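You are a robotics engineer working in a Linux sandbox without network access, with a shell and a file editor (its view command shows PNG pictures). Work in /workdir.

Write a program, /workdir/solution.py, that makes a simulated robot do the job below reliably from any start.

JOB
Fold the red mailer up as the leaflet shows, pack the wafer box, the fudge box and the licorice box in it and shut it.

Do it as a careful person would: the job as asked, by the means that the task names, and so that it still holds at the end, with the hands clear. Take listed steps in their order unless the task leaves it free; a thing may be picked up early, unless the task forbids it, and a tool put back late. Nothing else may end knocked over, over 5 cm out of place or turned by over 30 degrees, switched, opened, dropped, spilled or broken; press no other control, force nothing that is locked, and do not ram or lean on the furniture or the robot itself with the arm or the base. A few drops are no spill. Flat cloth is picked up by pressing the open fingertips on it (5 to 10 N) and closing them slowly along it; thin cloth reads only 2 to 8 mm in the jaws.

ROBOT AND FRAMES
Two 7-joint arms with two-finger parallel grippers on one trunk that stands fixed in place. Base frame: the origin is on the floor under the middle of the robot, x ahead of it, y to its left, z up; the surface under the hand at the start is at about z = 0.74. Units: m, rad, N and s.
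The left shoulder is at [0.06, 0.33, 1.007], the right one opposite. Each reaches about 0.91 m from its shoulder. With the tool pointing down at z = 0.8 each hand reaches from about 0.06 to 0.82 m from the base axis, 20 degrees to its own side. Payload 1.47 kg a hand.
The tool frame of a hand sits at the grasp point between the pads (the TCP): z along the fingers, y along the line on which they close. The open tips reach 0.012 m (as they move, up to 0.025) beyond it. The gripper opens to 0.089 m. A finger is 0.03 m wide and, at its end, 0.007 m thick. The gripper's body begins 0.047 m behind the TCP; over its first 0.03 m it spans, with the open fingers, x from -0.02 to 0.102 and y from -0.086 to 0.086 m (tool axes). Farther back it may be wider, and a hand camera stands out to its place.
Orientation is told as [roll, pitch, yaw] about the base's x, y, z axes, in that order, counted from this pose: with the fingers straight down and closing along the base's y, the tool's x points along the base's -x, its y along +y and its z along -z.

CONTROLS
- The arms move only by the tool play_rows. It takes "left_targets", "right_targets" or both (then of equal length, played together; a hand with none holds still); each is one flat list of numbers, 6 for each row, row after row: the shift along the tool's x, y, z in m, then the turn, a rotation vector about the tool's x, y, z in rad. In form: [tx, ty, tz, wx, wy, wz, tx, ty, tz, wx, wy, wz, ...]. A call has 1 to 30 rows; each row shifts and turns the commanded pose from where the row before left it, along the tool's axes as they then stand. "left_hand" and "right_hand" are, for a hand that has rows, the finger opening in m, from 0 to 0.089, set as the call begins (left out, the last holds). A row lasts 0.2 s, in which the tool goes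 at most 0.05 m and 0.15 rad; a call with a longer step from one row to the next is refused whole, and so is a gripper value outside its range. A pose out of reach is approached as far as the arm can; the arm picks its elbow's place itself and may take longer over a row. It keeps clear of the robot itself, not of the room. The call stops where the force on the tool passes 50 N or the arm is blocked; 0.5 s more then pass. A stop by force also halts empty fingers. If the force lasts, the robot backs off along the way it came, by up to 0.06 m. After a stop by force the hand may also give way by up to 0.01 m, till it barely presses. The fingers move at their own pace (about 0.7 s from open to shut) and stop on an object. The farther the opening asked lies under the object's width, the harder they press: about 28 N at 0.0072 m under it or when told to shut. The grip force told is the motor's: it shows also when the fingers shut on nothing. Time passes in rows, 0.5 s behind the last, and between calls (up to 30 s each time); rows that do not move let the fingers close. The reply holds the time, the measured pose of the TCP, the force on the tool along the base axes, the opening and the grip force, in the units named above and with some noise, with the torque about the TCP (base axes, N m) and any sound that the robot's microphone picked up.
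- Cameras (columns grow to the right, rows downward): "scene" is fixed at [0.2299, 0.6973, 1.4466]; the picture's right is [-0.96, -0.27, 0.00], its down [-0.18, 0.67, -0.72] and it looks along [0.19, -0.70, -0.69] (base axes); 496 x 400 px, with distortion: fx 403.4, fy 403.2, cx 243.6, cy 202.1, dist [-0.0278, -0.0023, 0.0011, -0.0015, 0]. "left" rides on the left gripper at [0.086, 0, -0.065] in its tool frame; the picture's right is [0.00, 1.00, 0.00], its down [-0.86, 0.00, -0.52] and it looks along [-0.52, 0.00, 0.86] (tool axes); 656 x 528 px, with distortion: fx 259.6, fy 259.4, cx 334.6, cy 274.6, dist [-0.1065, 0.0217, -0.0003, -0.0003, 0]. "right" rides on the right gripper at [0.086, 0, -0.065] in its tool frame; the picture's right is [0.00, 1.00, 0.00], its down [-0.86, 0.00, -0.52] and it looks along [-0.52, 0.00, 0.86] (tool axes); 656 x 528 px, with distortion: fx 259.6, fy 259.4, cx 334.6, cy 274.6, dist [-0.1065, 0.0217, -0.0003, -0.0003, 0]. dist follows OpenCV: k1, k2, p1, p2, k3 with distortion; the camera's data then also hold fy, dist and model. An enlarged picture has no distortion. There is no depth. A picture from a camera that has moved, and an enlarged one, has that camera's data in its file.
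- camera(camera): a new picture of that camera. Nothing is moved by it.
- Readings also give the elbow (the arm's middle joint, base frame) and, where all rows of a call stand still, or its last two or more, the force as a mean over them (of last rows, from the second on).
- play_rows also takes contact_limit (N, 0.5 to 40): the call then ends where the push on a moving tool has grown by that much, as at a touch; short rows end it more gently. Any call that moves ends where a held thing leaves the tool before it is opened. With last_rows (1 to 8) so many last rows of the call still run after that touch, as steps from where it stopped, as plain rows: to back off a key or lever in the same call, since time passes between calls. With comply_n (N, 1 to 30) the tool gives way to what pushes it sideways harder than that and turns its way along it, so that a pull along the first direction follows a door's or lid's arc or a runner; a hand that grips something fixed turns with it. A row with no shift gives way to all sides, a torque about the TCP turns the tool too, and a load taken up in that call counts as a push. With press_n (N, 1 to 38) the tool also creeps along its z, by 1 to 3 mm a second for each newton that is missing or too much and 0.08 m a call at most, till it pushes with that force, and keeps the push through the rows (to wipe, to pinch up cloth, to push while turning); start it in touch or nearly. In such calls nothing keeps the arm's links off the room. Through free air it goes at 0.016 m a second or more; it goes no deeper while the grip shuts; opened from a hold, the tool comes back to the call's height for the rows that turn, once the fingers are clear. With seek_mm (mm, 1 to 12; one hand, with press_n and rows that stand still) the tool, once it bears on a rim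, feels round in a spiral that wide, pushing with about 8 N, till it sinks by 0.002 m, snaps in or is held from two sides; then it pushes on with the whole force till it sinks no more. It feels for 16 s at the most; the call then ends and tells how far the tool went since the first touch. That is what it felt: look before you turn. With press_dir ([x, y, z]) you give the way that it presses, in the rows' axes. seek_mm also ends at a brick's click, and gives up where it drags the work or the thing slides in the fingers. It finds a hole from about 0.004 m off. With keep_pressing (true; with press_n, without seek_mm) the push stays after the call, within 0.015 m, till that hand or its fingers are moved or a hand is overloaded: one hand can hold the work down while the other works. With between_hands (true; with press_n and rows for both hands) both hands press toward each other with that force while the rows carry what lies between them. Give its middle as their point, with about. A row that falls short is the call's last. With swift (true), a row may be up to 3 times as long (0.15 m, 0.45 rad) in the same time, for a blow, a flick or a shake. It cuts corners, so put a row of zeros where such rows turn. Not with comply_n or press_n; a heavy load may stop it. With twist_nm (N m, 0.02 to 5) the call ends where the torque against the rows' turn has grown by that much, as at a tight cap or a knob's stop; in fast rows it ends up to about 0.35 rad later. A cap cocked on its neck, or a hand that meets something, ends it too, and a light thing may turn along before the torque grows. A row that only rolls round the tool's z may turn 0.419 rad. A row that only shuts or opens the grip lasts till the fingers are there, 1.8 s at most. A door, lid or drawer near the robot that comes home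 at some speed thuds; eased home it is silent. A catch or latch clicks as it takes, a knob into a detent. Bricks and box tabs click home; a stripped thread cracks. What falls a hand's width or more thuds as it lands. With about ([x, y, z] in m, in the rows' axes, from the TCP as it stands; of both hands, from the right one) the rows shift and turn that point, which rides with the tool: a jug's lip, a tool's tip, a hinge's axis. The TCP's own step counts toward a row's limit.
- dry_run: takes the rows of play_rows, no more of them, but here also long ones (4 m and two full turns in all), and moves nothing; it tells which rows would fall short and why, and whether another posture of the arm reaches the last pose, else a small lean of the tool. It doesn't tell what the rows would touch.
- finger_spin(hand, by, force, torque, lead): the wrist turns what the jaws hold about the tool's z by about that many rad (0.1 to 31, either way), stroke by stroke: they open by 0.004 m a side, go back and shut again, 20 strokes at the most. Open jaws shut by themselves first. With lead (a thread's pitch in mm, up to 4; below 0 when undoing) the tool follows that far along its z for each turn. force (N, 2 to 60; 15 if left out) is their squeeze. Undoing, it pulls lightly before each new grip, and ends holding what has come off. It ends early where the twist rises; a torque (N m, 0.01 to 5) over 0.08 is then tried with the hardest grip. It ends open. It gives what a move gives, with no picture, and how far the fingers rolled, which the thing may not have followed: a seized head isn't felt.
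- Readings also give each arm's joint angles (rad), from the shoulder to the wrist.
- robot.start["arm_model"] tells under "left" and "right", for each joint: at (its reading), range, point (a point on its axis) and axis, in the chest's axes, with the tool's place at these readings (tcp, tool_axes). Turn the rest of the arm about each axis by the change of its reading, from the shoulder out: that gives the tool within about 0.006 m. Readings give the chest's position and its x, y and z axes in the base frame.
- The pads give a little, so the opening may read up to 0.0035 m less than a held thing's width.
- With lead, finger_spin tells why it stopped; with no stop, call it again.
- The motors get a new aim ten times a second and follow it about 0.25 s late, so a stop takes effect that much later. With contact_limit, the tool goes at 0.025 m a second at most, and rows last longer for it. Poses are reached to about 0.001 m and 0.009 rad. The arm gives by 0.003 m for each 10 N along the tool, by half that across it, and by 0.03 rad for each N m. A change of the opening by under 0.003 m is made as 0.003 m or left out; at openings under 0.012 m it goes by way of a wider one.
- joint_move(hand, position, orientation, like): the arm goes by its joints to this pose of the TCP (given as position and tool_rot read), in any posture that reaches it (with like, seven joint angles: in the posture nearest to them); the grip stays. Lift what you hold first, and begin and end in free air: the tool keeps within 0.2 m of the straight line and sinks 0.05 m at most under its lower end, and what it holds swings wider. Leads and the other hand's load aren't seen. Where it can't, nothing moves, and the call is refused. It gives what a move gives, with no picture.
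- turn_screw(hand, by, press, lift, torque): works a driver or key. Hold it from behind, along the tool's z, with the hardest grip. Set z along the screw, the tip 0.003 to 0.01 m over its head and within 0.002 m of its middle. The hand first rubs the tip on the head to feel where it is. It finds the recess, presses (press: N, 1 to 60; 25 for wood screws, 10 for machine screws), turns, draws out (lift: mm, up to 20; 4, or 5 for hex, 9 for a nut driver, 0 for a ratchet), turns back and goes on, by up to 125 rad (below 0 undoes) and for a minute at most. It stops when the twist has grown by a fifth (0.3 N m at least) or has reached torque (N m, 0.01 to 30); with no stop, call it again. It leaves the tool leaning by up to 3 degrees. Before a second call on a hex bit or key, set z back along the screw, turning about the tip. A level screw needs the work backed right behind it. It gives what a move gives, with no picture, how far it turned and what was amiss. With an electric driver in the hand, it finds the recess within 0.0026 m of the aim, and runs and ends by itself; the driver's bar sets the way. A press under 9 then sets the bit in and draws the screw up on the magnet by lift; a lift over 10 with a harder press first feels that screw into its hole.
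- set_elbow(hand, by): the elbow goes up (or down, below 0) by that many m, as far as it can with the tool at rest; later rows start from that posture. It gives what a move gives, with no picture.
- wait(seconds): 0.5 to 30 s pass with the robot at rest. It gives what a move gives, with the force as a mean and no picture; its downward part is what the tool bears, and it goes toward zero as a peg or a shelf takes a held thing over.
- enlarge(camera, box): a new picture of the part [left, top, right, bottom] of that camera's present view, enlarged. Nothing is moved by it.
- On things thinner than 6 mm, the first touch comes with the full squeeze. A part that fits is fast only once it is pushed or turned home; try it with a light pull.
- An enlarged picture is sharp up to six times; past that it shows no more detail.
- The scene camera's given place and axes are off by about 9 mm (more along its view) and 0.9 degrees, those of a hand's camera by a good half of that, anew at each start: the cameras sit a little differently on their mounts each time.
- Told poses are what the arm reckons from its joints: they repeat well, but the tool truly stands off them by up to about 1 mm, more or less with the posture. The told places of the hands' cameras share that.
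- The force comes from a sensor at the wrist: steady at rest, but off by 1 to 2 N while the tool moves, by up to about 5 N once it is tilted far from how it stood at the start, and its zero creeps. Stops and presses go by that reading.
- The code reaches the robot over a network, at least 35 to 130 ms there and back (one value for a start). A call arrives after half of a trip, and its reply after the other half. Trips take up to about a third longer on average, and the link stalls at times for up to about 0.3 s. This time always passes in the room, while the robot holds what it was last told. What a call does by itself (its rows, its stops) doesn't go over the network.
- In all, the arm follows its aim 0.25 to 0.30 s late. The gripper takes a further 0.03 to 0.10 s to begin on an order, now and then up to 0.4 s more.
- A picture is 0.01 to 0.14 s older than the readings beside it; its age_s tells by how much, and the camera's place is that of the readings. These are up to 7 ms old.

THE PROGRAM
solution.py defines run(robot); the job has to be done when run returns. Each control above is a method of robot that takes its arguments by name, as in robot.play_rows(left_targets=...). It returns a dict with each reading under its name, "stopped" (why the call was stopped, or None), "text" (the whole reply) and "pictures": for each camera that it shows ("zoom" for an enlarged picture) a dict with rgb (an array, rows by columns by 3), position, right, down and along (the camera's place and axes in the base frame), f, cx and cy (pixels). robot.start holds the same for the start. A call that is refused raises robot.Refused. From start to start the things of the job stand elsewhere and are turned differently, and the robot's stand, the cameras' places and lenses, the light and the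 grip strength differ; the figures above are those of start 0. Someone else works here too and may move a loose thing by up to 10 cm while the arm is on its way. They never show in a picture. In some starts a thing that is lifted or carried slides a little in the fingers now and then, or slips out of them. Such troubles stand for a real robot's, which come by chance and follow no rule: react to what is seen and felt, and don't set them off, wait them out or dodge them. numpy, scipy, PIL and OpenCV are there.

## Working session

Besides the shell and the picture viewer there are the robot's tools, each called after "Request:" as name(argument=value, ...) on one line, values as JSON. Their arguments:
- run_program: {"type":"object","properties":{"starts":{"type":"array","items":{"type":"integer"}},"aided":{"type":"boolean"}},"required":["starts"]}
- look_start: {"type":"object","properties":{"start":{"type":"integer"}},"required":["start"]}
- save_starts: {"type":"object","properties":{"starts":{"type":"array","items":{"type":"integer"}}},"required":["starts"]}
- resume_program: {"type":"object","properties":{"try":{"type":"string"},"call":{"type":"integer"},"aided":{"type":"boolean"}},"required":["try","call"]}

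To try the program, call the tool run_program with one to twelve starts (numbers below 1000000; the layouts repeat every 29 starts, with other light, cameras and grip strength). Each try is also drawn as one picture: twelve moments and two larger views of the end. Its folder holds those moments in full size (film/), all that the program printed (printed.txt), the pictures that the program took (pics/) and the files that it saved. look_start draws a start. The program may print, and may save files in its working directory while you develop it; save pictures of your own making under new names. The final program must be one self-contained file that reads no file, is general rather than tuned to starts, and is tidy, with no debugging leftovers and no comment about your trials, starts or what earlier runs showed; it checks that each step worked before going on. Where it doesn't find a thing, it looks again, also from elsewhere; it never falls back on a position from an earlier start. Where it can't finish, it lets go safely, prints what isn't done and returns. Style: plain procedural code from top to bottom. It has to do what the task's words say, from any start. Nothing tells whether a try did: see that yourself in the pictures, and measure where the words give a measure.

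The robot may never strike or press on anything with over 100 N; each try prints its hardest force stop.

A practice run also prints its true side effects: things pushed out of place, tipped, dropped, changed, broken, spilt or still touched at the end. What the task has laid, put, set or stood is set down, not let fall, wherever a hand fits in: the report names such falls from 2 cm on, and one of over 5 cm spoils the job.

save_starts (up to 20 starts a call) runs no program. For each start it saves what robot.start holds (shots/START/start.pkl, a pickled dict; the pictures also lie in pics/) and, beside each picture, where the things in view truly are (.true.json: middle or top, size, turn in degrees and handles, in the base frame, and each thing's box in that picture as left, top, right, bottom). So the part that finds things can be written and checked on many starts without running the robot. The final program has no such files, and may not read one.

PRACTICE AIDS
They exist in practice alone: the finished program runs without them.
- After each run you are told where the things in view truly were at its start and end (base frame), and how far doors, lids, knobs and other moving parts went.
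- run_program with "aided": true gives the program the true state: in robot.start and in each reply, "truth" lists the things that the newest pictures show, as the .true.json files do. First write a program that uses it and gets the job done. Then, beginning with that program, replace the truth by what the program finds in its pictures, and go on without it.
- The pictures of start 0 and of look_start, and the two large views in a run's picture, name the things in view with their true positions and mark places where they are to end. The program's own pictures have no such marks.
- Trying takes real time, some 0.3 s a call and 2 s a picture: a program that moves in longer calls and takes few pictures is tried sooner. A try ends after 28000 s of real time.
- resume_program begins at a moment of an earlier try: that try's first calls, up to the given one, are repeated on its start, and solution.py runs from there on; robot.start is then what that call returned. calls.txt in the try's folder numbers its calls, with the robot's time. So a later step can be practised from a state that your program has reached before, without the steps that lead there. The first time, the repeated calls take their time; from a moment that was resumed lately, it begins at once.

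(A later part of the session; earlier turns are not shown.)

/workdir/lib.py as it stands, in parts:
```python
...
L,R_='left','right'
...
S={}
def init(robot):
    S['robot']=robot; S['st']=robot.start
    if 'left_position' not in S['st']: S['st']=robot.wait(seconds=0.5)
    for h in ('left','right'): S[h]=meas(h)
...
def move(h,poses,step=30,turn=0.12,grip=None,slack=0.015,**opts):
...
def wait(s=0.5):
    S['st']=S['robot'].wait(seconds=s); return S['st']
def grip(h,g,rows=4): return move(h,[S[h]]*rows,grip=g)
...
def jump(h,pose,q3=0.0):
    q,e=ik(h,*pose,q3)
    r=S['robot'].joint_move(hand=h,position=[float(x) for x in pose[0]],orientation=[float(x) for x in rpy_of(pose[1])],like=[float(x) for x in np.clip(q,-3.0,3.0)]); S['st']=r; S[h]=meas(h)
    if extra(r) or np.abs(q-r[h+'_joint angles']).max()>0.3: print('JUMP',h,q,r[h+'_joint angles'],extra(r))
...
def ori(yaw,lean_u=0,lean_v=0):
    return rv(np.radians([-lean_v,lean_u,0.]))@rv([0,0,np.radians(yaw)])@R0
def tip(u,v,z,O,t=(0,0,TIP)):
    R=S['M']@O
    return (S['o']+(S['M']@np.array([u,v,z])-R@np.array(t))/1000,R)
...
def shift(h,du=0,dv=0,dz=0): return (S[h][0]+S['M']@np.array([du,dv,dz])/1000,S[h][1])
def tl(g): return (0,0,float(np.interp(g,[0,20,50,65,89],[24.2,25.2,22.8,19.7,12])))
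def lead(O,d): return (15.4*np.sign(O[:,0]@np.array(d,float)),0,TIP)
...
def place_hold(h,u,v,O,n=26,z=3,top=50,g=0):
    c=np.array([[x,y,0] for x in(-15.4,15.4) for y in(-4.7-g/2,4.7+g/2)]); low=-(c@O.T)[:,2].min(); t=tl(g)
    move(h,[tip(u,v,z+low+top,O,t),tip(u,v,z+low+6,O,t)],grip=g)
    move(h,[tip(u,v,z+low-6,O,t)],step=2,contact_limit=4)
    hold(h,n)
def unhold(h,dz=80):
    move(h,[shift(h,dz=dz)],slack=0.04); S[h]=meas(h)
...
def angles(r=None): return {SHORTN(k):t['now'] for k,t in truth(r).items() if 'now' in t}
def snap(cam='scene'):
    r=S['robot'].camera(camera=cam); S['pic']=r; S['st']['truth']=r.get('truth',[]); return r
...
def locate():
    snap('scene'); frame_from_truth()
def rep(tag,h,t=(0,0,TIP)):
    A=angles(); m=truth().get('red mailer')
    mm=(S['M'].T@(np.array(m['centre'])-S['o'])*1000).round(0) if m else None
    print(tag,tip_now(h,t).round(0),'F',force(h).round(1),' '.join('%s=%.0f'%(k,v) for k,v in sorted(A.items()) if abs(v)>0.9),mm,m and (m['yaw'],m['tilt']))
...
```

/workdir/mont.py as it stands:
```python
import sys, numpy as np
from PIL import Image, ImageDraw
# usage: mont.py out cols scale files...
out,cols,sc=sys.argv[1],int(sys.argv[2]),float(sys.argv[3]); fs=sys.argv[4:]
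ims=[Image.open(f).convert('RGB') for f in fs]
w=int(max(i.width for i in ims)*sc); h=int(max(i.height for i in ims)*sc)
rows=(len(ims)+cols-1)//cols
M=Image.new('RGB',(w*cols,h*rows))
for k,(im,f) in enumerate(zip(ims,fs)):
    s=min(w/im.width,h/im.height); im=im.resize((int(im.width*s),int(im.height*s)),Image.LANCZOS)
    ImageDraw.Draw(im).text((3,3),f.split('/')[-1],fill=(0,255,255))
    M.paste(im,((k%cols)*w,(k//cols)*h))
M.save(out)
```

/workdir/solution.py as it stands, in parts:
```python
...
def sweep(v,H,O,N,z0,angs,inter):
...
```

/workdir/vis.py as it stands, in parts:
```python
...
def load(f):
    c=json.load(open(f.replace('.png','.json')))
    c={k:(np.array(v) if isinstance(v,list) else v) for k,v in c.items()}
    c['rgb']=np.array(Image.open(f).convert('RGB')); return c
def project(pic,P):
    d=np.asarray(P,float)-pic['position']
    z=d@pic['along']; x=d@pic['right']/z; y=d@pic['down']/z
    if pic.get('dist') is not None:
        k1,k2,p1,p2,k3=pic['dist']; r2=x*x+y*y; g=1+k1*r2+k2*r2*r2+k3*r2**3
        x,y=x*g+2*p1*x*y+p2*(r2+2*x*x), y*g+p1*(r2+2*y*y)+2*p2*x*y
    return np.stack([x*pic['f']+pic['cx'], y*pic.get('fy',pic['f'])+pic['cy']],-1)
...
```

Request:
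resume_program(try="017_start4", call=8, aided=true)

```text
start 4: the program crashed; ended at 160 s after 55 calls; force stops 0; side effects: treat box right inner is still touched; picture: runs/047_start4/film.png
truly, at the start (base frame, m): red mailer middle [0.41, 0.077, 0.741], turned -91.0 degrees; wafer box middle [0.384, -0.244, 0.758], turned 83.0 degrees; red mailer inside top [0.414, 0.077, 0.743], turned -91.0 degrees; fudge box middle [0.469, -0.247, 0.759], turned 88.0 degrees; licorice box middle [0.554, -0.25, 0.758], turned 93.0 degrees; red mailer back wall middle [0.493, 0.075, 0.741], turned to -0.0 degrees (shut 90.0, open 0.0); treat board middle [0.469, -0.247, 0.744], turned 88.0 degrees; red mailer left back ear middle [0.495, 0.187, 0.741], turned to 0.0 degrees (shut 90.0, open 0.0); red mailer left outer wall middle [0.413, 0.202, 0.741], turned to -0.0 degrees (shut 90.0, open 0.0); red mailer lid middle [0.575, 0.073, 0.741], turned to -0.0 degrees (shut 90.0, open 0.0); red mailer front wall middle [0.328, 0.079, 0.741], turned to 0.0 degrees (shut 90.0, open 0.0); red mailer right back ear middle [0.489, -0.038, 0.741], turned to 0.0 degrees (shut 90.0, open 0.0); red mailer right outer wall middle [0.407, -0.048, 0.741], turned to -0.0 degrees (shut 90.0, open 0.0); red mailer left wall top middle [0.414, 0.237, 0.741], turned to -0.0 degrees (shut 90.0, open 0.0); red mailer left lid wing middle [0.577, 0.178, 0.741], turned to 0.0 degrees (shut 90.0, open 0.0); red mailer left front ear middle [0.331, 0.191, 0.741], turned to -0.0 degrees (shut 90.0, open 0.0)
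truly, at the end (base frame, m): red mailer middle [0.424, 0.132, 0.742], turned -93.0 degrees; red mailer inside top [0.428, 0.132, 0.743], turned -93.0 degrees; red mailer right inner wall middle [0.414, -0.062, 0.741], turned to 0.0 degrees (shut 90.0, open 0.0); red mailer right wall top middle [0.415, -0.028, 0.741], turned to -0.0 degrees (shut 90.0, open 0.0); red mailer right outer wall middle [0.417, 0.007, 0.741], turned to -0.0 degrees (shut 90.0, open 0.0); red mailer right front ear middle [0.362, 0.022, 0.771], turned to -1.2 degrees (shut 90.0, open 0.0); red mailer right back ear middle [0.499, 0.015, 0.744], turned to 0.0 degrees (shut 90.0, open 0.0); red mailer tuck flap middle [0.663, 0.119, 0.765], turned to 16.3 degrees (shut 90.0, open 0.0); mailer leaflet middle [0.84, 0.137, 0.873], turned -87.0 degrees; red mailer lid middle [0.588, 0.123, 0.751], turned to -0.5 degrees (shut 90.0, open 0.0); red mailer right lid wing middle [0.582, 0.018, 0.751], turned to 0.1 degrees (shut 90.0, open 0.0); treat board middle [0.469, -0.247, 0.744], turned 88.0 degrees; red mailer front wall middle [0.369, 0.135, 0.772], turned to 83.1 degrees (shut 90.0, open 0.0); red mailer back wall middle [0.507, 0.127, 0.744], turned to 5.1 degrees (shut 90.0, open 0.0); red mailer left lid wing middle [0.593, 0.228, 0.751], turned to 0.1 degrees (shut 90.0, open 0.0); red mailer left back ear middle [0.511, 0.24, 0.744], turned to 0.0 degrees (shut 90.0, open 0.0)
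truly, parts that move: red mailer back wall turns from 90 (shut) to 0 (open) degrees: -0 at the start, -0 to 23.2 on the way, 5.1 at the end; red mailer left back ear turns from 90 (shut) to 0 (open) degrees: 0 at the start, 0 to 0 on the way, 0 at the end; red mailer left outer wall turns from 90 (shut) to 0 (open) degrees: -0 at the start, -0 to 3.6 on the way, 0 at the end; red mailer lid turns from 90 (shut) to 0 (open) degrees: -0 at the start, -0.5 to 13.2 on the way, -0.5 at the end; red mailer front wall turns from 90 (shut) to 0 (open) degrees: 0 at the start, 0 to 139.7 on the way, 83.1 at the end; red mailer right back ear turns from 90 (shut) to 0 (open) degrees: 0 at the start, 0 to 0 on the way, 0 at the end; red mailer right outer wall turns from 90 (shut) to 0 (open) degrees: -0 at the start, -0 to 3.6 on the way, -0 at the end; red mailer left wall top turns from 90 (shut) to 0 (open) degrees: -0 at the start, -0 to -0 on the way, -0 at the end
frame 0.433 0.141 -2.8
frame 0.434 0.141 -2.8
r0 55.4 z0 0.4 lifted [257.  16.  36.] F [ 7.4 -0.2  1.7] tuck=40 [-1. -0.  2.] (-92.0, 0)
frame 0.430 0.139 -2.8
end 268 16
th8 [263.  -0.  30.] F [2.2 0.9 0.1] back=3 lid=3 tuck=22 [0. 0. 2.] (-93.0, 1)
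th25 [234.   0. 119.] F [1.6 0.7 0.1] Louter=2 Router=2 back=10 front=10 lid=9 tuck=22 [-1. -0. 10.] (-93.0, 10)
th45 [171.   1. 204.] F [1.2 0.2 0.3] Louter=3 Router=3 back=15 front=22 lid=13 tuck=25 [-4.  1. 21.] (-93.0, 22)
th54 [133.   1. 234.] F [ 0.7 -0.2  0. ] Louter=3 Router=3 back=19 front=28 lid=13 tuck=26 [-7.  1. 26.] (-93.0, 29)
th62 [ 96.   1. 257.] F [ 1.3 -0.4  0.6] Louter=4 Router=4 back=23 front=34 lid=13 tuck=24 [-10.   1.  31.] (-93.0, 34)
released [200. 149. 148.] F [-0.4 -0.4  0.2] Louter=1 Router=1 back=6 front=6 tuck=16 [-1. -0.  7.] (-93.0, 6)
frame 0.426 0.135 -2.0
10.0
front [-14.  44.  34.] F [-4.6 -0.1  7.6] Lfe=-8 Rfe=-8 back=5 front=139 [2. 0. 1.] (-93.0, 0)
front rest [-79. 199. 140.] F [-0.6  0.3  0. ] Lfe=-1 Rfe=-1 back=5 front=83 [2. 0. 1.] (-93.0, 0)
frame 0.424 0.132 -3.0
end 268 16
TEXT left hand out of reach, approached as far as the arm can: row 2 (row 2: joint 7 at its end (1 is at the shoulder); short by 0.019 m and 0.0 rad)
Traceback (most recent call last):
  File "solution.py", line 197, in run
    sweep(-45,51.5,O,N,z0,(8,30,50,90,115,135,146),([0,15,30,45,90,140],[2,3,4,2,4,25]))
    ~~~~~^^^^^^^^^^^^^^^^^^^^^^^^^^^^^^^^^^^^^^^^^^^^^^^^^^^^^^^^^^^^^^^^^^^^^^^^^^^^^^^
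  File "solution.py", line 156, in sweep
    move('left',[tip(ue+12,v,max(tip_now(L,N)[2],ze),O,N),tip(ue+10,v,z0+max(1.5,ze-20),O,N)])
    ~~~~^^^^^^^^^^^^^^^^^^^^^^^^^^^^^^^^^^^^^^^^^^^^^^^^^^^^^^^^^^^^^^^^^^^^^^^^^^^^^^^^^^^^^^
  File "solution.py", line 42, in move
    elif np.linalg.norm(meas(h)[0]-S[h][0])>slack or 'out of reach' in r['text']: raise RuntimeError('SHORT %s %s %s'%(h,(meas(h)[0]-S[h][0])*1000,r[h+'_joint angles']))
                                                                                  ^^^^^^^^^^^^^^^^^^^^^^^^^^^^^^^^^^^^^^^^^^^^^^^^^^^^^^^^^^^^^^^^^^^^^^^^^^^^^^^^^^^^^^^
RuntimeError: SHORT left [  4.02  19.74 100.75] [0.803, 1.428, -1.658, 0.822, 1.527, 1.714, 3.063]
```

```bash
cd /workdir
sed -n '38,55p' runs/047_start4/calls.txt | tr '\n' ';'
```

```text
38 83.4 s play_rows;39 85.9 s play_rows;40 86.0 s camera;41 87.2 s play_rows;42 88.7 s play_rows;43 90.2 s play_rows;44 92.8 s joint_move;45 94.7 s play_rows;46 96.4 s play_rows;47 98.7 s play_rows;48 103.3 s joint_move;49 103.5 s camera;50 108.4 s play_rows;51 111.2 s play_rows;52 131.8 s wait;53 137.0 s play_rows;54 141.3 s joint_move;55 144.6 s play_rows;
```

```bash
cd /workdir; python - <<'EOF'
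s=open('e1.py').read()
i=s.index('def run')
open('lib.py','a').write(s[:i])
EOF
cat > e1.py <<'EOF'
def run(robot):
    init(robot); locate(); z0=0.4
    O=ori(0,-1,0); N=lead(O,(-1,0,0))
    unhold('right',90); Oh=ori(90,0,-10)
    move('right',[shift(R_,dv=-150,dz=30)]); jump(R_,tip(0,-200,120,Oh)); place_hold('right',0,-195,Oh,26,g=50)
    move(L,[shift(L,dz=40)]); jump('left',tip(240,-45,150,O,N)); print(S['st']['left_joint angles']); locate()
    sweep(-45,51.5,O,N,z0,(8,30,50,90,115,135,146),([0,15,30,45,90,140],[2,3,4,2,4,25]))
    wait(20); print(S['st']['left_joint angles'])
    move('left',[shift('left',dz=60),shift('left',du=100,dz=150)]); snap('scene'); rep('released','left',N)
EOF
cat lib.py e1.py > solution.py
```

```text
(no output)
```

Request:
resume_program(try="047_start4", call=53, aided=true)

```text
start 4: the program ran to its end; ended at 202 s after 22 calls; force stops 0; side effects: treat box right inner is still touched; picture: runs/048_start4/film.png
truly, at the start (base frame, m): red mailer middle [0.41, 0.077, 0.741], turned -91.0 degrees; wafer box middle [0.384, -0.244, 0.758], turned 83.0 degrees; red mailer inside top [0.414, 0.077, 0.743], turned -91.0 degrees; fudge box middle [0.469, -0.247, 0.759], turned 88.0 degrees; licorice box middle [0.554, -0.25, 0.758], turned 93.0 degrees; red mailer back wall middle [0.493, 0.075, 0.741], turned to -0.0 degrees (shut 90.0, open 0.0); treat board middle [0.469, -0.247, 0.744], turned 88.0 degrees; red mailer left back ear middle [0.495, 0.187, 0.741], turned to 0.0 degrees (shut 90.0, open 0.0); red mailer left outer wall middle [0.413, 0.202, 0.741], turned to -0.0 degrees (shut 90.0, open 0.0); red mailer lid middle [0.575, 0.073, 0.741], turned to -0.0 degrees (shut 90.0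, open 0.0); red mailer front wall middle [0.328, 0.079, 0.741], turned to 0.0 degrees (shut 90.0, open 0.0); red mailer right back ear middle [0.489, -0.038, 0.741], turned to 0.0 degrees (shut 90.0, open 0.0); red mailer right outer wall middle [0.407, -0.048, 0.741], turned to -0.0 degrees (shut 90.0, open 0.0); red mailer left wall top middle [0.414, 0.237, 0.741], turned to -0.0 degrees (shut 90.0, open 0.0); red mailer left lid wing middle [0.577, 0.178, 0.741], turned to 0.0 degrees (shut 90.0, open 0.0); red mailer left front ear middle [0.331, 0.191, 0.741], turned to -0.0 degrees (shut 90.0, open 0.0)
truly, at the end (base frame, m): red mailer middle [0.424, 0.131, 0.742], turned -93.0 degrees; wafer box middle [0.384, -0.244, 0.758], turned 83.0 degrees; red mailer inside top [0.428, 0.131, 0.743], turned -93.0 degrees; licorice box middle [0.554, -0.25, 0.758], turned 93.0 degrees; red mailer right inner wall middle [0.413, -0.062, 0.741], turned to 0.2 degrees (shut 90.0, open 0.0); red mailer right wall top middle [0.415, -0.028, 0.741], turned to -0.2 degrees (shut 90.0, open 0.0); red mailer right outer wall middle [0.417, 0.007, 0.742], turned to 0.0 degrees (shut 90.0, open 0.0); red mailer right back ear middle [0.475, 0.016, 0.771], turned to -1.3 degrees (shut 90.0, open 0.0); red mailer right front ear middle [0.362, 0.022, 0.771], turned to -1.2 degrees (shut 90.0, open 0.0); red mailer tuck flap middle [0.499, 0.128, 0.93], turned to 16.8 degrees (shut 90.0, open 0.0); red mailer right lid wing middle [0.489, 0.023, 0.853], turned to 0.1 degrees (shut 90.0, open 0.0); red mailer lid middle [0.495, 0.128, 0.853], turned to 1.3 degrees (shut 90.0, open 0.0); treat board middle [0.469, -0.247, 0.744], turned 88.0 degrees; red mailer back wall middle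 [0.481, 0.128, 0.773], turned to 79.3 degrees (shut 90.0, open 0.0); red mailer front wall middle [0.368, 0.134, 0.772], turned to 83.1 degrees (shut 90.0, open 0.0); red mailer left lid wing middle [0.5, 0.233, 0.853], turned to 0.1 degrees (shut 90.0, open 0.0)
truly, parts that move: red mailer back wall turns from 90 (shut) to 0 (open) degrees: -0 at the start, -0 to 136.4 on the way, 79.3 at the end; red mailer left back ear turns from 90 (shut) to 0 (open) degrees: 0 at the start, 0 to 0 on the way, 0 at the end; red mailer left outer wall turns from 90 (shut) to 0 (open) degrees: -0 at the start, -0 to 3.6 on the way, 0 at the end; red mailer lid turns from 90 (shut) to 0 (open) degrees: -0 at the start, -0.5 to 13.2 on the way, 1.3 at the end; red mailer front wall turns from 90 (shut) to 0 (open) degrees: 0 at the start, 0 to 139.7 on the way, 83.1 at the end; red mailer right back ear turns from 90 (shut) to 0 (open) degrees: 0 at the start, -2.6 to 0 on the way, -1.3 at the end; red mailer right outer wall turns from 90 (shut) to 0 (open) degrees: -0 at the start, -0 to 3.6 on the way, 0 at the end; red mailer left wall top turns from 90 (shut) to 0 (open) degrees: -0 at the start, -0 to -0 on the way, -0 at the end
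frame 0.428 0.135 -3.0
[0.361, 0.764, 0.049, 1.094, -0.042, 1.269, -2.784]
frame 0.424 0.131 -3.1
end 268 16
th8 [263. -44.  16.] F [2.5 1.1 0.6] Rfe=-1 lid=1 tuck=19 [0. 0. 2.] (-93.0, 0)
th30 [235. -46.  92.] F [ 1.   0.3 -0.1] Rfe=-1 lid=9 tuck=22 [0. 0. 2.] (-93.0, 0)
th50 [189. -46. 146.] F [ 0.9  0.4 -0.3] Rfe=-1 back=34 lid=13 tuck=25 [0. 0. 2.] (-93.0, 0)
th90 [ 51. -45. 191.] F [0.7 0.5 0.6] Rfe=-1 back=80 lid=11 tuck=21 [0. 0. 2.] (-93.0, 0)
th115 [-34. -45. 171.] F [0.2 0.6 0.5] Rfe=-1 back=108 front=83 lid=9 tuck=20 [0. 0. 2.] (-93.0, 0)
th135 [-85. -45. 134.] F [-0.   0.7  0.9] Rfe=-1 back=128 front=83 lid=8 tuck=20 [0. 0. 2.] (-93.0, 0)
th146 [-107.  -45.  106.] F [ 0.  -0.4  1.3] Rbe=-2 Rfe=-1 back=136 front=83 lid=12 tuck=20 [0. 0. 2.] (-93.0, 0)
[0.51, -0.234, 0.222, 2.587, 0.058, 0.771, -2.51]
released [ -8. -45. 255.] F [-0.7  0.2  0. ] Rbe=-1 Rfe=-1 back=79 front=83 lid=1 tuck=17 [0. 0. 2.] (-93.0, 0)
```

```bash
cd /workdir
cat > e1.py <<'EOF'
def ear(h,s,th,gmin=12,dwell=5,log=True):
    sg=1 if h==L else -1; g=50; O=ori(90*sg,0,62*sg); t=(15.4,0,tl(g)[2]); z=38
    uw=51.5+z/np.tan(np.radians(th))
    P=lambda w,v,dz=0: tip(s*(uw-(w-2.3-g/2)),sg*v,z+dz,O,t)
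    move(h,[P(-15,165,20),P(-15,122)],grip=g)
    for w,v in ((12,120),(28,108),(35,90),(31,62)):
        move(h,[P(w,v)],step=8)
        if log: rep('w%d v%d'%(w,v),h,t)
    grip(h,gmin); rep('shut %.1f %.0f'%(S['st'][h+'_gripper_width']*1000,S['st'][h+'_gripper_force']),h,t)
    if log: snap('left')
    wait(dwell); grip(h,g); move(h,[P(31,110),P(31,165,20)],step=15); rep('rest',h,t)
def run(robot):
    init(robot); locate(); A=angles()
    move(L,[tip(0,200,260,ori(0,-1,0))]); jump(L,tip(40,200,90,ori(90,0,62))); print(S['st']['left_joint angles']); snap()
    ear(L,1,A['back']); ear(L,-1,A['front'],gmin=8,log=False); snap('left'); print(S['st']['left_joint angles'])
EOF
cat lib.py e1.py > solution.py; tail -2 runs/048_start4/calls.txt
```

```text
74 202.0 s play_rows
75 202.1 s camera
```

Request:
resume_program(try="048_start4", call=75, aided=true)

```text
start 4: the program ran to its end; ended at 248 s after 24 calls; force stops 0; side effects: treat box right inner is still touched; picture: runs/049_start4/film.png
truly, at the start (base frame, m): red mailer middle [0.41, 0.077, 0.741], turned -91.0 degrees; wafer box middle [0.384, -0.244, 0.758], turned 83.0 degrees; red mailer inside top [0.414, 0.077, 0.743], turned -91.0 degrees; fudge box middle [0.469, -0.247, 0.759], turned 88.0 degrees; licorice box middle [0.554, -0.25, 0.758], turned 93.0 degrees; red mailer back wall middle [0.493, 0.075, 0.741], turned to -0.0 degrees (shut 90.0, open 0.0); treat board middle [0.469, -0.247, 0.744], turned 88.0 degrees; red mailer left back ear middle [0.495, 0.187, 0.741], turned to 0.0 degrees (shut 90.0, open 0.0); red mailer left outer wall middle [0.413, 0.202, 0.741], turned to -0.0 degrees (shut 90.0, open 0.0); red mailer lid middle [0.575, 0.073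, 0.741], turned to -0.0 degrees (shut 90.0, open 0.0); red mailer front wall middle [0.328, 0.079, 0.741], turned to 0.0 degrees (shut 90.0, open 0.0); red mailer right back ear middle [0.489, -0.038, 0.741], turned to 0.0 degrees (shut 90.0, open 0.0); red mailer right outer wall middle [0.407, -0.048, 0.741], turned to -0.0 degrees (shut 90.0, open 0.0); red mailer left wall top middle [0.414, 0.237, 0.741], turned to -0.0 degrees (shut 90.0, open 0.0); red mailer left lid wing middle [0.577, 0.178, 0.741], turned to 0.0 degrees (shut 90.0, open 0.0); red mailer left front ear middle [0.331, 0.191, 0.741], turned to -0.0 degrees (shut 90.0, open 0.0)
truly, at the end (base frame, m): red mailer middle [0.424, 0.131, 0.742], turned -93.0 degrees; wafer box middle [0.384, -0.244, 0.758], turned 83.0 degrees; red mailer inside top [0.428, 0.131, 0.743], turned -93.0 degrees; fudge box middle [0.469, -0.247, 0.759], turned 88.0 degrees; licorice box middle [0.554, -0.25, 0.758], turned 93.0 degrees; red mailer right inner wall middle [0.414, -0.063, 0.741], turned to 0.2 degrees (shut 90.0, open 0.0); red mailer right wall top middle [0.415, -0.029, 0.741], turned to -0.2 degrees (shut 90.0, open 0.0); red mailer right outer wall middle [0.417, 0.006, 0.742], turned to -0.0 degrees (shut 90.0, open 0.0); red mailer left inner wall middle [0.435, 0.324, 0.742], turned to -0.0 degrees (shut 90.0, open 0.0); red mailer left wall top middle [0.433, 0.29, 0.742], turned to -0.0 degrees (shut 90.0, open 0.0); red mailer right back ear middle [0.477, 0.015, 0.771], turned to -1.2 degrees (shut 90.0, open 0.0); red mailer left outer wall middle [0.431, 0.256, 0.742], turned to 0.1 degrees (shut 90.0, open 0.0); red mailer right front ear middle [0.361, 0.022, 0.771], turned to -1.1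 degrees (shut 90.0, open 0.0); red mailer left front ear middle [0.394, 0.218, 0.775], turned to 101.9 degrees (shut 90.0, open 0.0); red mailer left back ear middle [0.465, 0.216, 0.776], turned to 96.8 degrees (shut 90.0, open 0.0); red mailer right lid wing middle [0.496, 0.022, 0.851], turned to 0.1 degrees (shut 90.0, open 0.0)
truly, parts that move: red mailer back wall turns from 90 (shut) to 0 (open) degrees: -0 at the start, -0 to 136.4 on the way, 78.6 at the end; red mailer left back ear turns from 90 (shut) to 0 (open) degrees: 0 at the start, -1.3 to 164 on the way, 96.8 at the end; red mailer left outer wall turns from 90 (shut) to 0 (open) degrees: -0 at the start, -0 to 0.1 on the way, 0.1 at the end; red mailer lid turns from 90 (shut) to 0 (open) degrees: -0 at the start, -0.5 to 13.2 on the way, 1.3 at the end; red mailer front wall turns from 90 (shut) to 0 (open) degrees: 0 at the start, 0 to 89.4 on the way, 81 at the end; red mailer right back ear turns from 90 (shut) to 0 (open) degrees: 0 at the start, -2.6 to 0 on the way, -1.2 at the end; red mailer right outer wall turns from 90 (shut) to 0 (open) degrees: -0 at the start, -0.2 to 1 on the way, -0 at the end; red mailer left wall top turns from 90 (shut) to 0 (open) degrees: -0 at the start, -0 to -0 on the way, -0 at the end
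frame 0.424 0.131 -3.0
[-0.501, 0.454, 0.009, 2.063, 0.862, 1.456, -2.611]
w12 v120 [ 75. 120.  38.] F [ 1.6  0.6 -0.3] Lbe=22 Rbe=-1 Rfe=-1 [-1. -0.  2.] (-93.0, 0)
w28 v108 [ 58. 108.  38.] F [1.2 2.1 0.1] Lbe=54 Lfe=-1 Rbe=-1 Rfe=-1 [-1. -0.  2.] (-93.0, 0)
w35 v90 [52. 90. 38.] F [ 0.9  2.2 -0.1] Lbe=92 Lfe=-1 Rbe=-1 Rfe=-1 [-1. -0.  2.] (-93.0, 0)
w31 v62 [58. 71. 42.] F [ 0.4 14.3  7.6] Lbe=133 Lfe=-1 Lw=1 Rbe=-1 Rfe=-1 Router=1 back=86 [0. 0. 3.] (-93.0, 1)
shut 12.6 1 [55. 62. 38.] F [ 0.  -0.1 -0.5] Lbe=164 Lfe=-1 Rbe=-1 Rfe=-1 back=84 [2. 0. 2.] (-94.0, 0)
rest [ 55. 165.  59.] F [ 0.2  0.7 -0.1] Lbe=97 Lfe=-1 Rbe=-1 Rfe=-1 [2. 0. 2.] (-94.0, 0)
shut 7.0 8 [-51.  62.  38.] F [ 2.2 -0.1  0.1] Lbe=97 Lfe=172 Rbe=-1 Rfe=-1 front=86 [0. 0. 2.] (-93.0, 0)
rest [-52. 166.  58.] F [0.1 1.  0.2] Lbe=97 Lfe=102 Rbe=-1 Rfe=-1 [0. 0. 2.] (-93.0, 0)
[-0.555, 0.368, 0.019, 2.382, 0.855, 1.316, -2.803]
```

```bash
cd /workdir; ls runs/049_start4/pics runs/049_start4/film | tr '\n' ' '; f=$(ls runs/049_start4/pics/*left.png); python mont.py tmp/m.png 2 1.0 $f $(ls runs/049_start4/film/* | sed -n '5p;12p')
```

```text
runs/049_start4/film: 00_132s.png 01_140s.png 02_150s.png 03_161s.png 04_171s.png 05_200s.png 06_202s.png 07_202s.png 08_208s.png 09_223s.png 10_235s.png 11_248s.png  runs/049_start4/pics: 102_scene.json 102_scene.png 103_scene.json 103_scene.png 106_scene.json 106_scene.png 113_left.json 113_left.png 128_left.json 128_left.png 
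```

View /workdir/tmp/m.png

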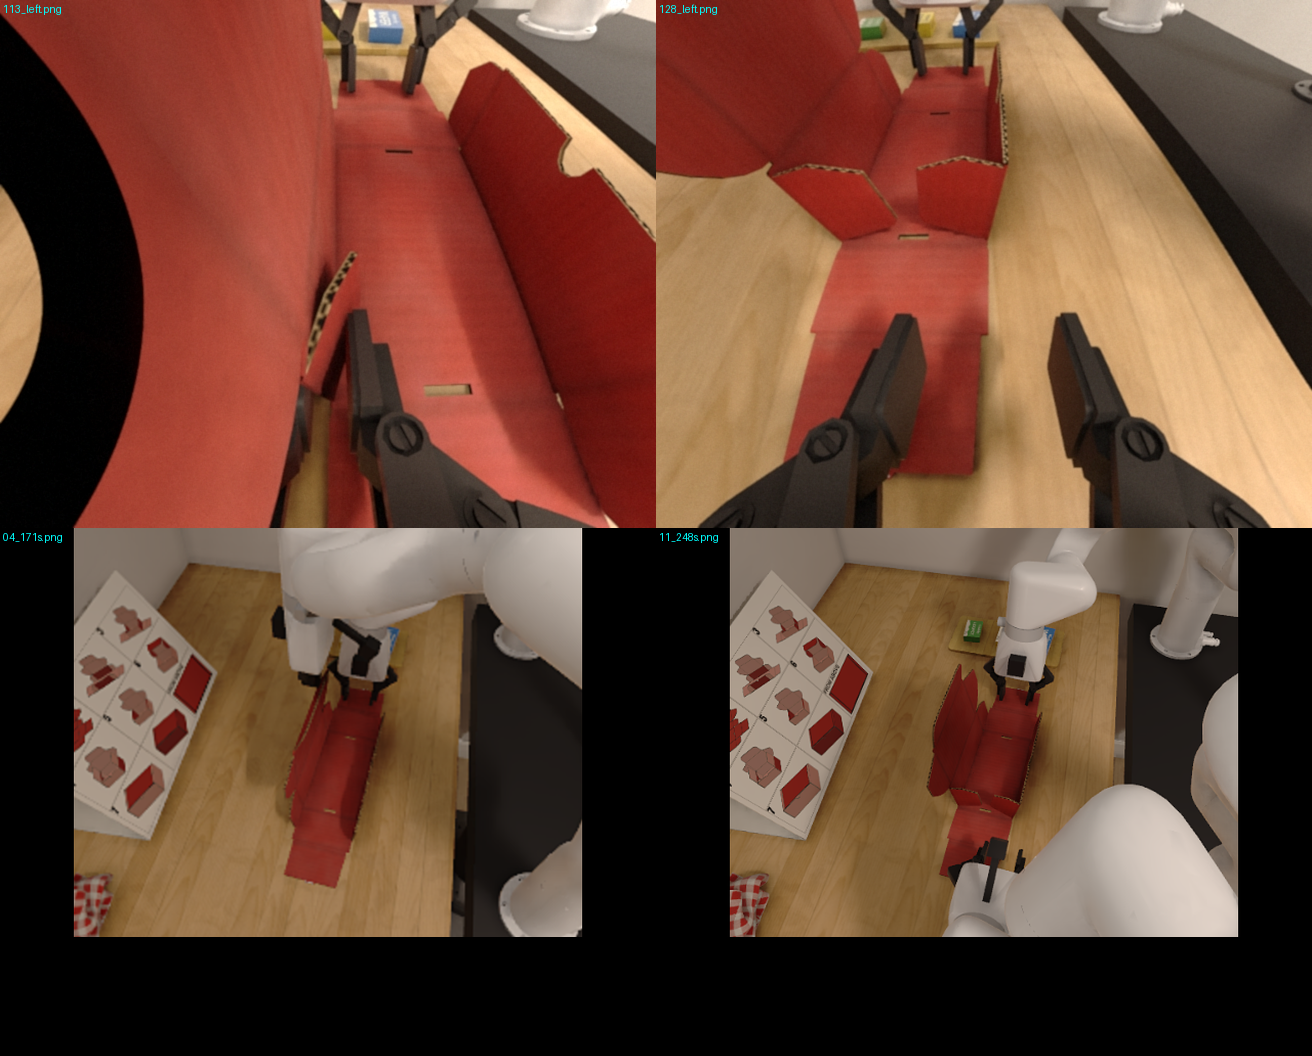

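```bash
cd /workdir
python - <<'EOF'
import json,glob,numpy as np
def corners(t):
    a=np.radians(t['yaw']); R=np.array([[np.cos(a),-np.sin(a)],[np.sin(a),np.cos(a)]])
    return np.array([[x,y] for x in(-.5,.5) for y in(-.5,.5)])*t['size'][:2]@R.T+t['centre'][:2]
for s in range(29):
    T={}
    for f in glob.glob(f'shots/{s}/pics/*.true.json'):
        for t in json.load(open(f)): T[t['name']]=t
    m=T.get('red mailer'); b=T.get('treat board'); l=T.get('mailer leaflet')
    o='%2d m %.2f %.2f %4.0f'%(s,*m['centre'][:2],(m['yaw']+270)%360-180) if m else '%2d'%s
    if b:
        c=corners(b); k=c[:,1].argmax(); o+=' | board %.2f %.2f %4.0f x %.2f..%.2f ymax %.3f@%.2f'%(*b['centre'][:2],(b['yaw']%180)-90,c[:,0].min(),c[:,0].max(),c[k,1],c[k,0])
    bx=[corners(T[n]) for n in('wafer box','fudge box','licorice box') if n in T]
    if bx: o+=' boxes %.3f'%np.vstack(bx)[:,1].max()
    if l: o+=' | leaf %.2f %.2f %4.0f'%(*l['centre'][:2],(l['yaw']+270)%360-180)
    o+=' '+','.join(k for k in T if not any(w in k for w in('mailer','box','board')))
    print(o)
EOF
```

```text
Traceback (most recent call last):
  File "<stdin>", line 8, in <module>
TypeError: string indices must be integers, not 'str'
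```

```bash
cd /workdir; cat > tmp/lay.py <<'EOF'
import json,glob,numpy as np
def corners(t):
    a=np.radians(t['yaw']); R=np.array([[np.cos(a),-np.sin(a)],[np.sin(a),np.cos(a)]])
    return np.array([[x,y] for x in(-.5,.5) for y in(-.5,.5)])*t['size'][:2]@R.T+t['centre'][:2]
def things(s):
    T={}
    for f in glob.glob(f'/workdir/shots/{s}/pics/*.true.json'):
        J=json.load(open(f)); J=J if isinstance(J,list) else J['things']
        for t in J: T[t['name']]=t
    return T
if __name__=='__main__':
  for s in range(29):
    T=things(s)
    m=T.get('red mailer'); b=T.get('treat board'); l=T.get('mailer leaflet')
    o='%2d m %.2f %.2f %4.0f'%(s,*m['centre'][:2],(m['yaw']+270)%360-180) if m else '%2d'%s
    if b:
        c=corners(b); k=c[:,1].argmax(); o+=' | board %.2f %.2f %4.0f x %.2f..%.2f ymax %.3f@%.2f'%(*b['centre'][:2],(b['yaw']%180)-90,c[:,0].min(),c[:,0].max(),c[k,1],c[k,0])
    bx=[corners(T[n]) for n in('wafer box','fudge box','licorice box') if n in T]
    if bx: o+=' boxes %.3f'%np.vstack(bx)[:,1].max()
    if l: o+=' | leaf %.2f %.2f %4.0f'%(*l['centre'][:2],(l['yaw']+270)%360-180)
    o+=' '+','.join(k for k in T if not any(w in k for w in('mailer','box','board')))
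    print(o)
EOF
python tmp/lay.py
```

```text
 0 m 0.32 0.14   -2 | board 0.45 -0.26   59 x 0.32..0.57 ymax -0.109@0.46 boxes -0.154 
 1 m 0.56 0.11   51 | board 0.61 -0.33  -39 x 0.46..0.75 ymax -0.190@0.54 boxes -0.235 
 2 m 0.53 0.06   53 boxes -0.148 
 3 m 0.41 0.02  -34 | board 0.41 -0.35   30 x 0.26..0.56 ymax -0.225@0.50 boxes -0.254 
 4 m 0.41 0.08   -1 | board 0.47 -0.25   -2 x 0.33..0.61 ymax -0.177@0.34 boxes -0.194 
 5 m 0.54 0.15  -26 boxes -0.147 
 6 m 0.56 0.14   -4 boxes -0.134 
 7 m 0.47 0.11   30 | board 0.54 -0.28  -40 x 0.39..0.68 ymax -0.141@0.47 boxes -0.174 
 8 m 0.56 0.19   16 | board 0.57 -0.20  -19 x 0.42..0.72 ymax -0.093@0.46 boxes -0.118 
 9 m 0.35 0.17   29 | board 0.40 -0.18  -15 x 0.25..0.54 ymax -0.079@0.28 boxes -0.104 
10 m 0.55 0.11  -37 | board 0.57 -0.25  -43 x 0.42..0.71 ymax -0.112@0.51 boxes -0.158 
11 m 0.50 0.15    4 | board 0.58 -0.25  -20 x 0.43..0.73 ymax -0.147@0.48 boxes -0.173 
12 m 0.51 0.03   64 boxes -0.222 
13 m 0.44 0.14  -35 | board 0.45 -0.22   44 x 0.30..0.59 ymax -0.080@0.50 boxes -0.127 
14 m 0.58 0.09   30 boxes -0.134 
15 m 0.50 0.18    6 | board 0.62 -0.24   15 x 0.48..0.77 ymax -0.141@0.74 boxes -0.165 
16 m 0.47 0.16   11 | board 0.49 -0.16  -16 x 0.35..0.64 ymax -0.057@0.38 boxes -0.081 
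17 m 0.31 0.20   -3 | board 0.46 -0.14   53 x 0.33..0.59 ymax 0.008@0.49 boxes -0.023 
18 m 0.45 0.17   38 | board 0.47 -0.18   21 x 0.33..0.62 ymax -0.067@0.58 boxes -0.111 
19 m 0.35 0.15  -20 | board 0.48 -0.16   -6 x 0.34..0.63 ymax -0.085@0.36 boxes -0.123 
20 m 0.39 0.15   13 | board 0.38 -0.30   60 x 0.25..0.50 ymax -0.155@0.39 boxes -0.200 
21 m 0.36 0.22    7 | board 0.47 -0.20   45 x 0.33..0.61 ymax -0.062@0.52 boxes -0.107 
22 m 0.45 0.10   21 | board 0.48 -0.31   55 x 0.35..0.61 ymax -0.161@0.50 boxes -0.208 
23 m 0.37 0.17  -27 | board 0.51 -0.19    6 x 0.36..0.65 ymax -0.113@0.63 boxes -0.150 
24 m 0.43 0.15  -28 | board 0.53 -0.16   22 x 0.38..0.68 ymax -0.049@0.63 boxes -0.077 
25 m 0.46 0.17  -47 | board 0.47 -0.22  -26 x 0.33..0.62 ymax -0.099@0.38 boxes -0.145 
26 m 0.56 0.04  -35 | board 0.56 -0.30  -58 x 0.43..0.68 ymax -0.150@0.54 boxes -0.193 
27 m 0.52 0.15   -3 | board 0.61 -0.24  -11 x 0.47..0.76 ymax -0.146@0.49 boxes -0.188 
28 m 0.60 0.13   57 boxes -0.117 
```

```bash
cd /workdir; cat > tmp/rect.py <<'EOF'
import sys; sys.path.insert(0,'/workdir')
from vis import *
ims=[]
for s in range(29):
    acc=None
    for cam in ('right','left','scene'):
        p=load(f'shots/{s}/pics/000_{cam}.png')
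        xs=np.arange(1.1,0.0,-0.005); ys=np.arange(0.9,-0.1,-0.005)
        P=np.stack([xs[:,None]+0*ys,ys+0*xs[:,None],0.74+0*ys+0*xs[:,None]],-1)
        d=P-p['position']; z=d@p['along']; r=np.hypot(d@p['right'],d@p['down'])/np.maximum(z,1e-6)
        uv=project(p,P).astype(np.float32); h,w=p['rgb'].shape[:2]
        ok=(z>0)&(r<2.2)&(uv[...,0]>=0)&(uv[...,0]<w-1)&(uv[...,1]>=0)&(uv[...,1]<h-1)
        im=cv2.remap(p['rgb'],uv[...,0],uv[...,1],cv2.INTER_LINEAR)
        if acc is None: acc=np.zeros_like(im); done=np.zeros(ok.shape,bool)
        if cam=='scene': ok&=~done
        acc[ok]=im[ok]; done|=ok
    for y in(0.3,0.6): cv2.line(acc,(int((0.9-y)/.005),0),(int((0.9-y)/.005),300),(0,255,255),1)
    cv2.line(acc,(0,int((1.1-.5)/.005)),(300,int((1.1-.5)/.005)),(0,255,255),1)
    cv2.putText(acc,str(s),(3,15),0,0.5,(0,255,0),2); ims.append(acc)
ims+=[ims[0]*0]*3
Image.fromarray(np.vstack([np.hstack(ims[i:i+8]) for i in range(0,32,8)])).save('tmp/m.png')
EOF
python tmp/rect.py
```

```text
(no output)
```

View /workdir/tmp/m.png

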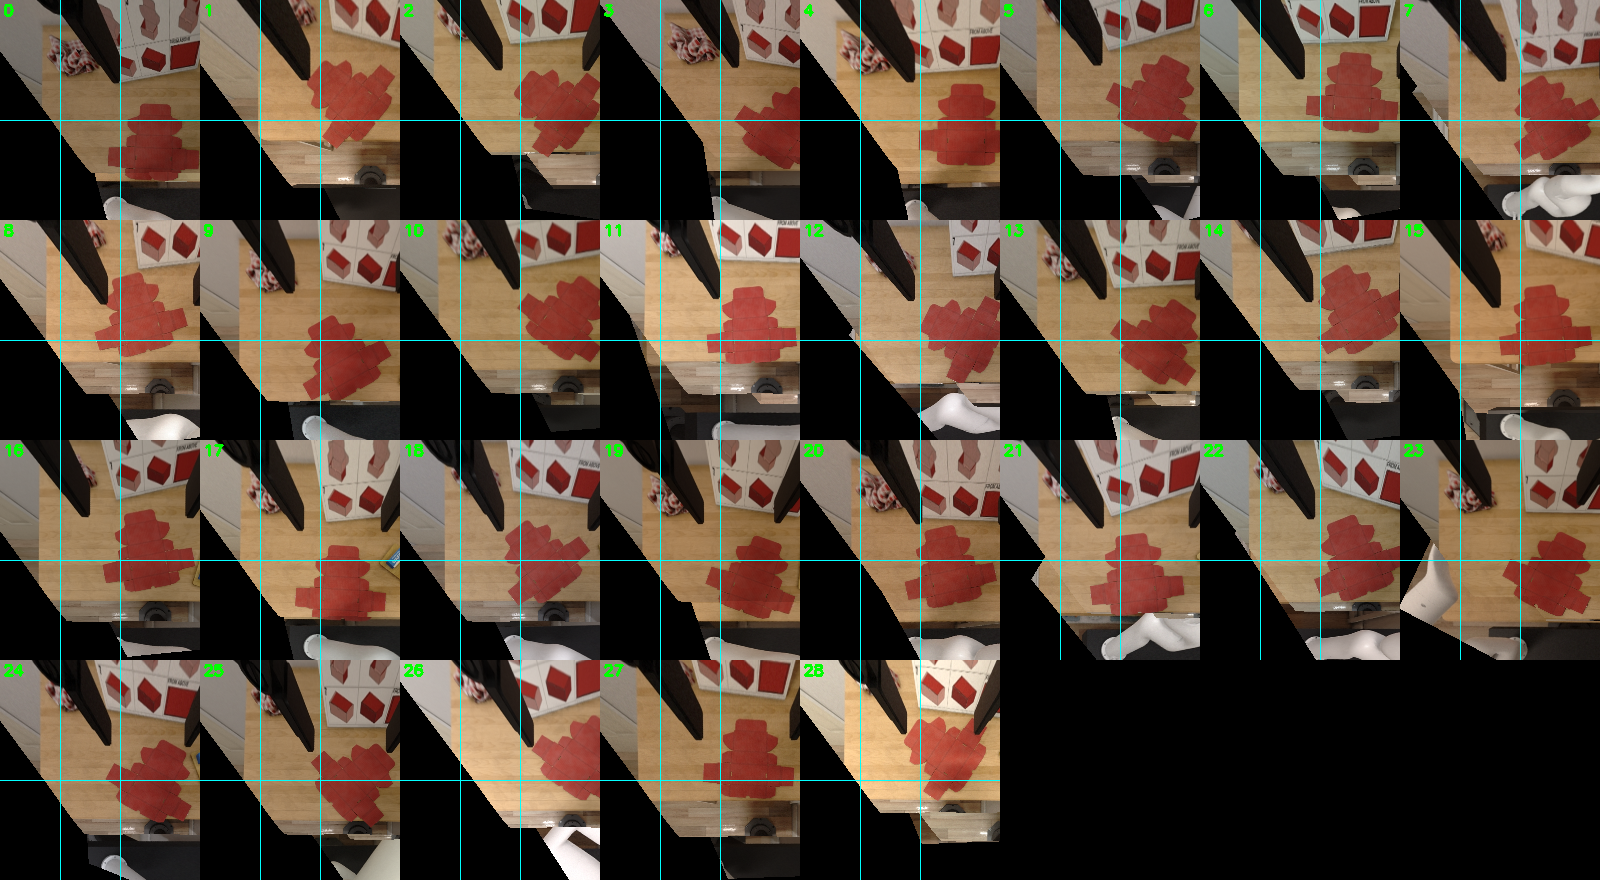

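```bash
cd /workdir; python mont.py tmp/m.png 3 0.8 shots/1/pics/000_left.png shots/8/pics/000_left.png shots/11/pics/000_left.png shots/17/pics/000_left.png shots/15/pics/000_left.png shots/26/pics/000_left.png; python - <<'EOF'
import json
print([[round(x,2) for x in json.load(open(f'/workdir/shots/{s}/pics/000_scene.json'))['position']] for s in range(29)])
EOF
```

```text
[[0.23, 0.7, 1.45], [0.41, 0.48, 1.61], [0.44, 0.63, 1.5], [0.33, 0.95, 1.52], [0.34, 0.61, 1.52], [0.34, 0.47, 1.59], [0.22, 0.87, 1.75], [-0.18, 0.92, 2.05], [0.09, 0.69, 1.34], [0.32, 0.74, 1.46], [0.35, 0.54, 1.5], [0.14, 1.38, 1.67], [-0.11, 0.77, 1.52], [0.31, 0.71, 1.45], [0.37, 0.51, 1.56], [0.41, 1.2, 2.04], [0.17, 0.75, 1.38], [0.2, 0.78, 1.38], [0.18, 0.71, 1.41], [0.2, 0.77, 1.33], [0.09, 0.7, 1.4], [-0.26, 0.85, 1.63], [0.03, 0.9, 1.57], [0.34, 0.07, 1.73], [0.47, 0.8, 1.38], [0.19, 0.55, 1.51], [0.15, 0.57, 1.83], [0.41, 0.61, 1.58], [0.34, 0.77, 1.36]]
```

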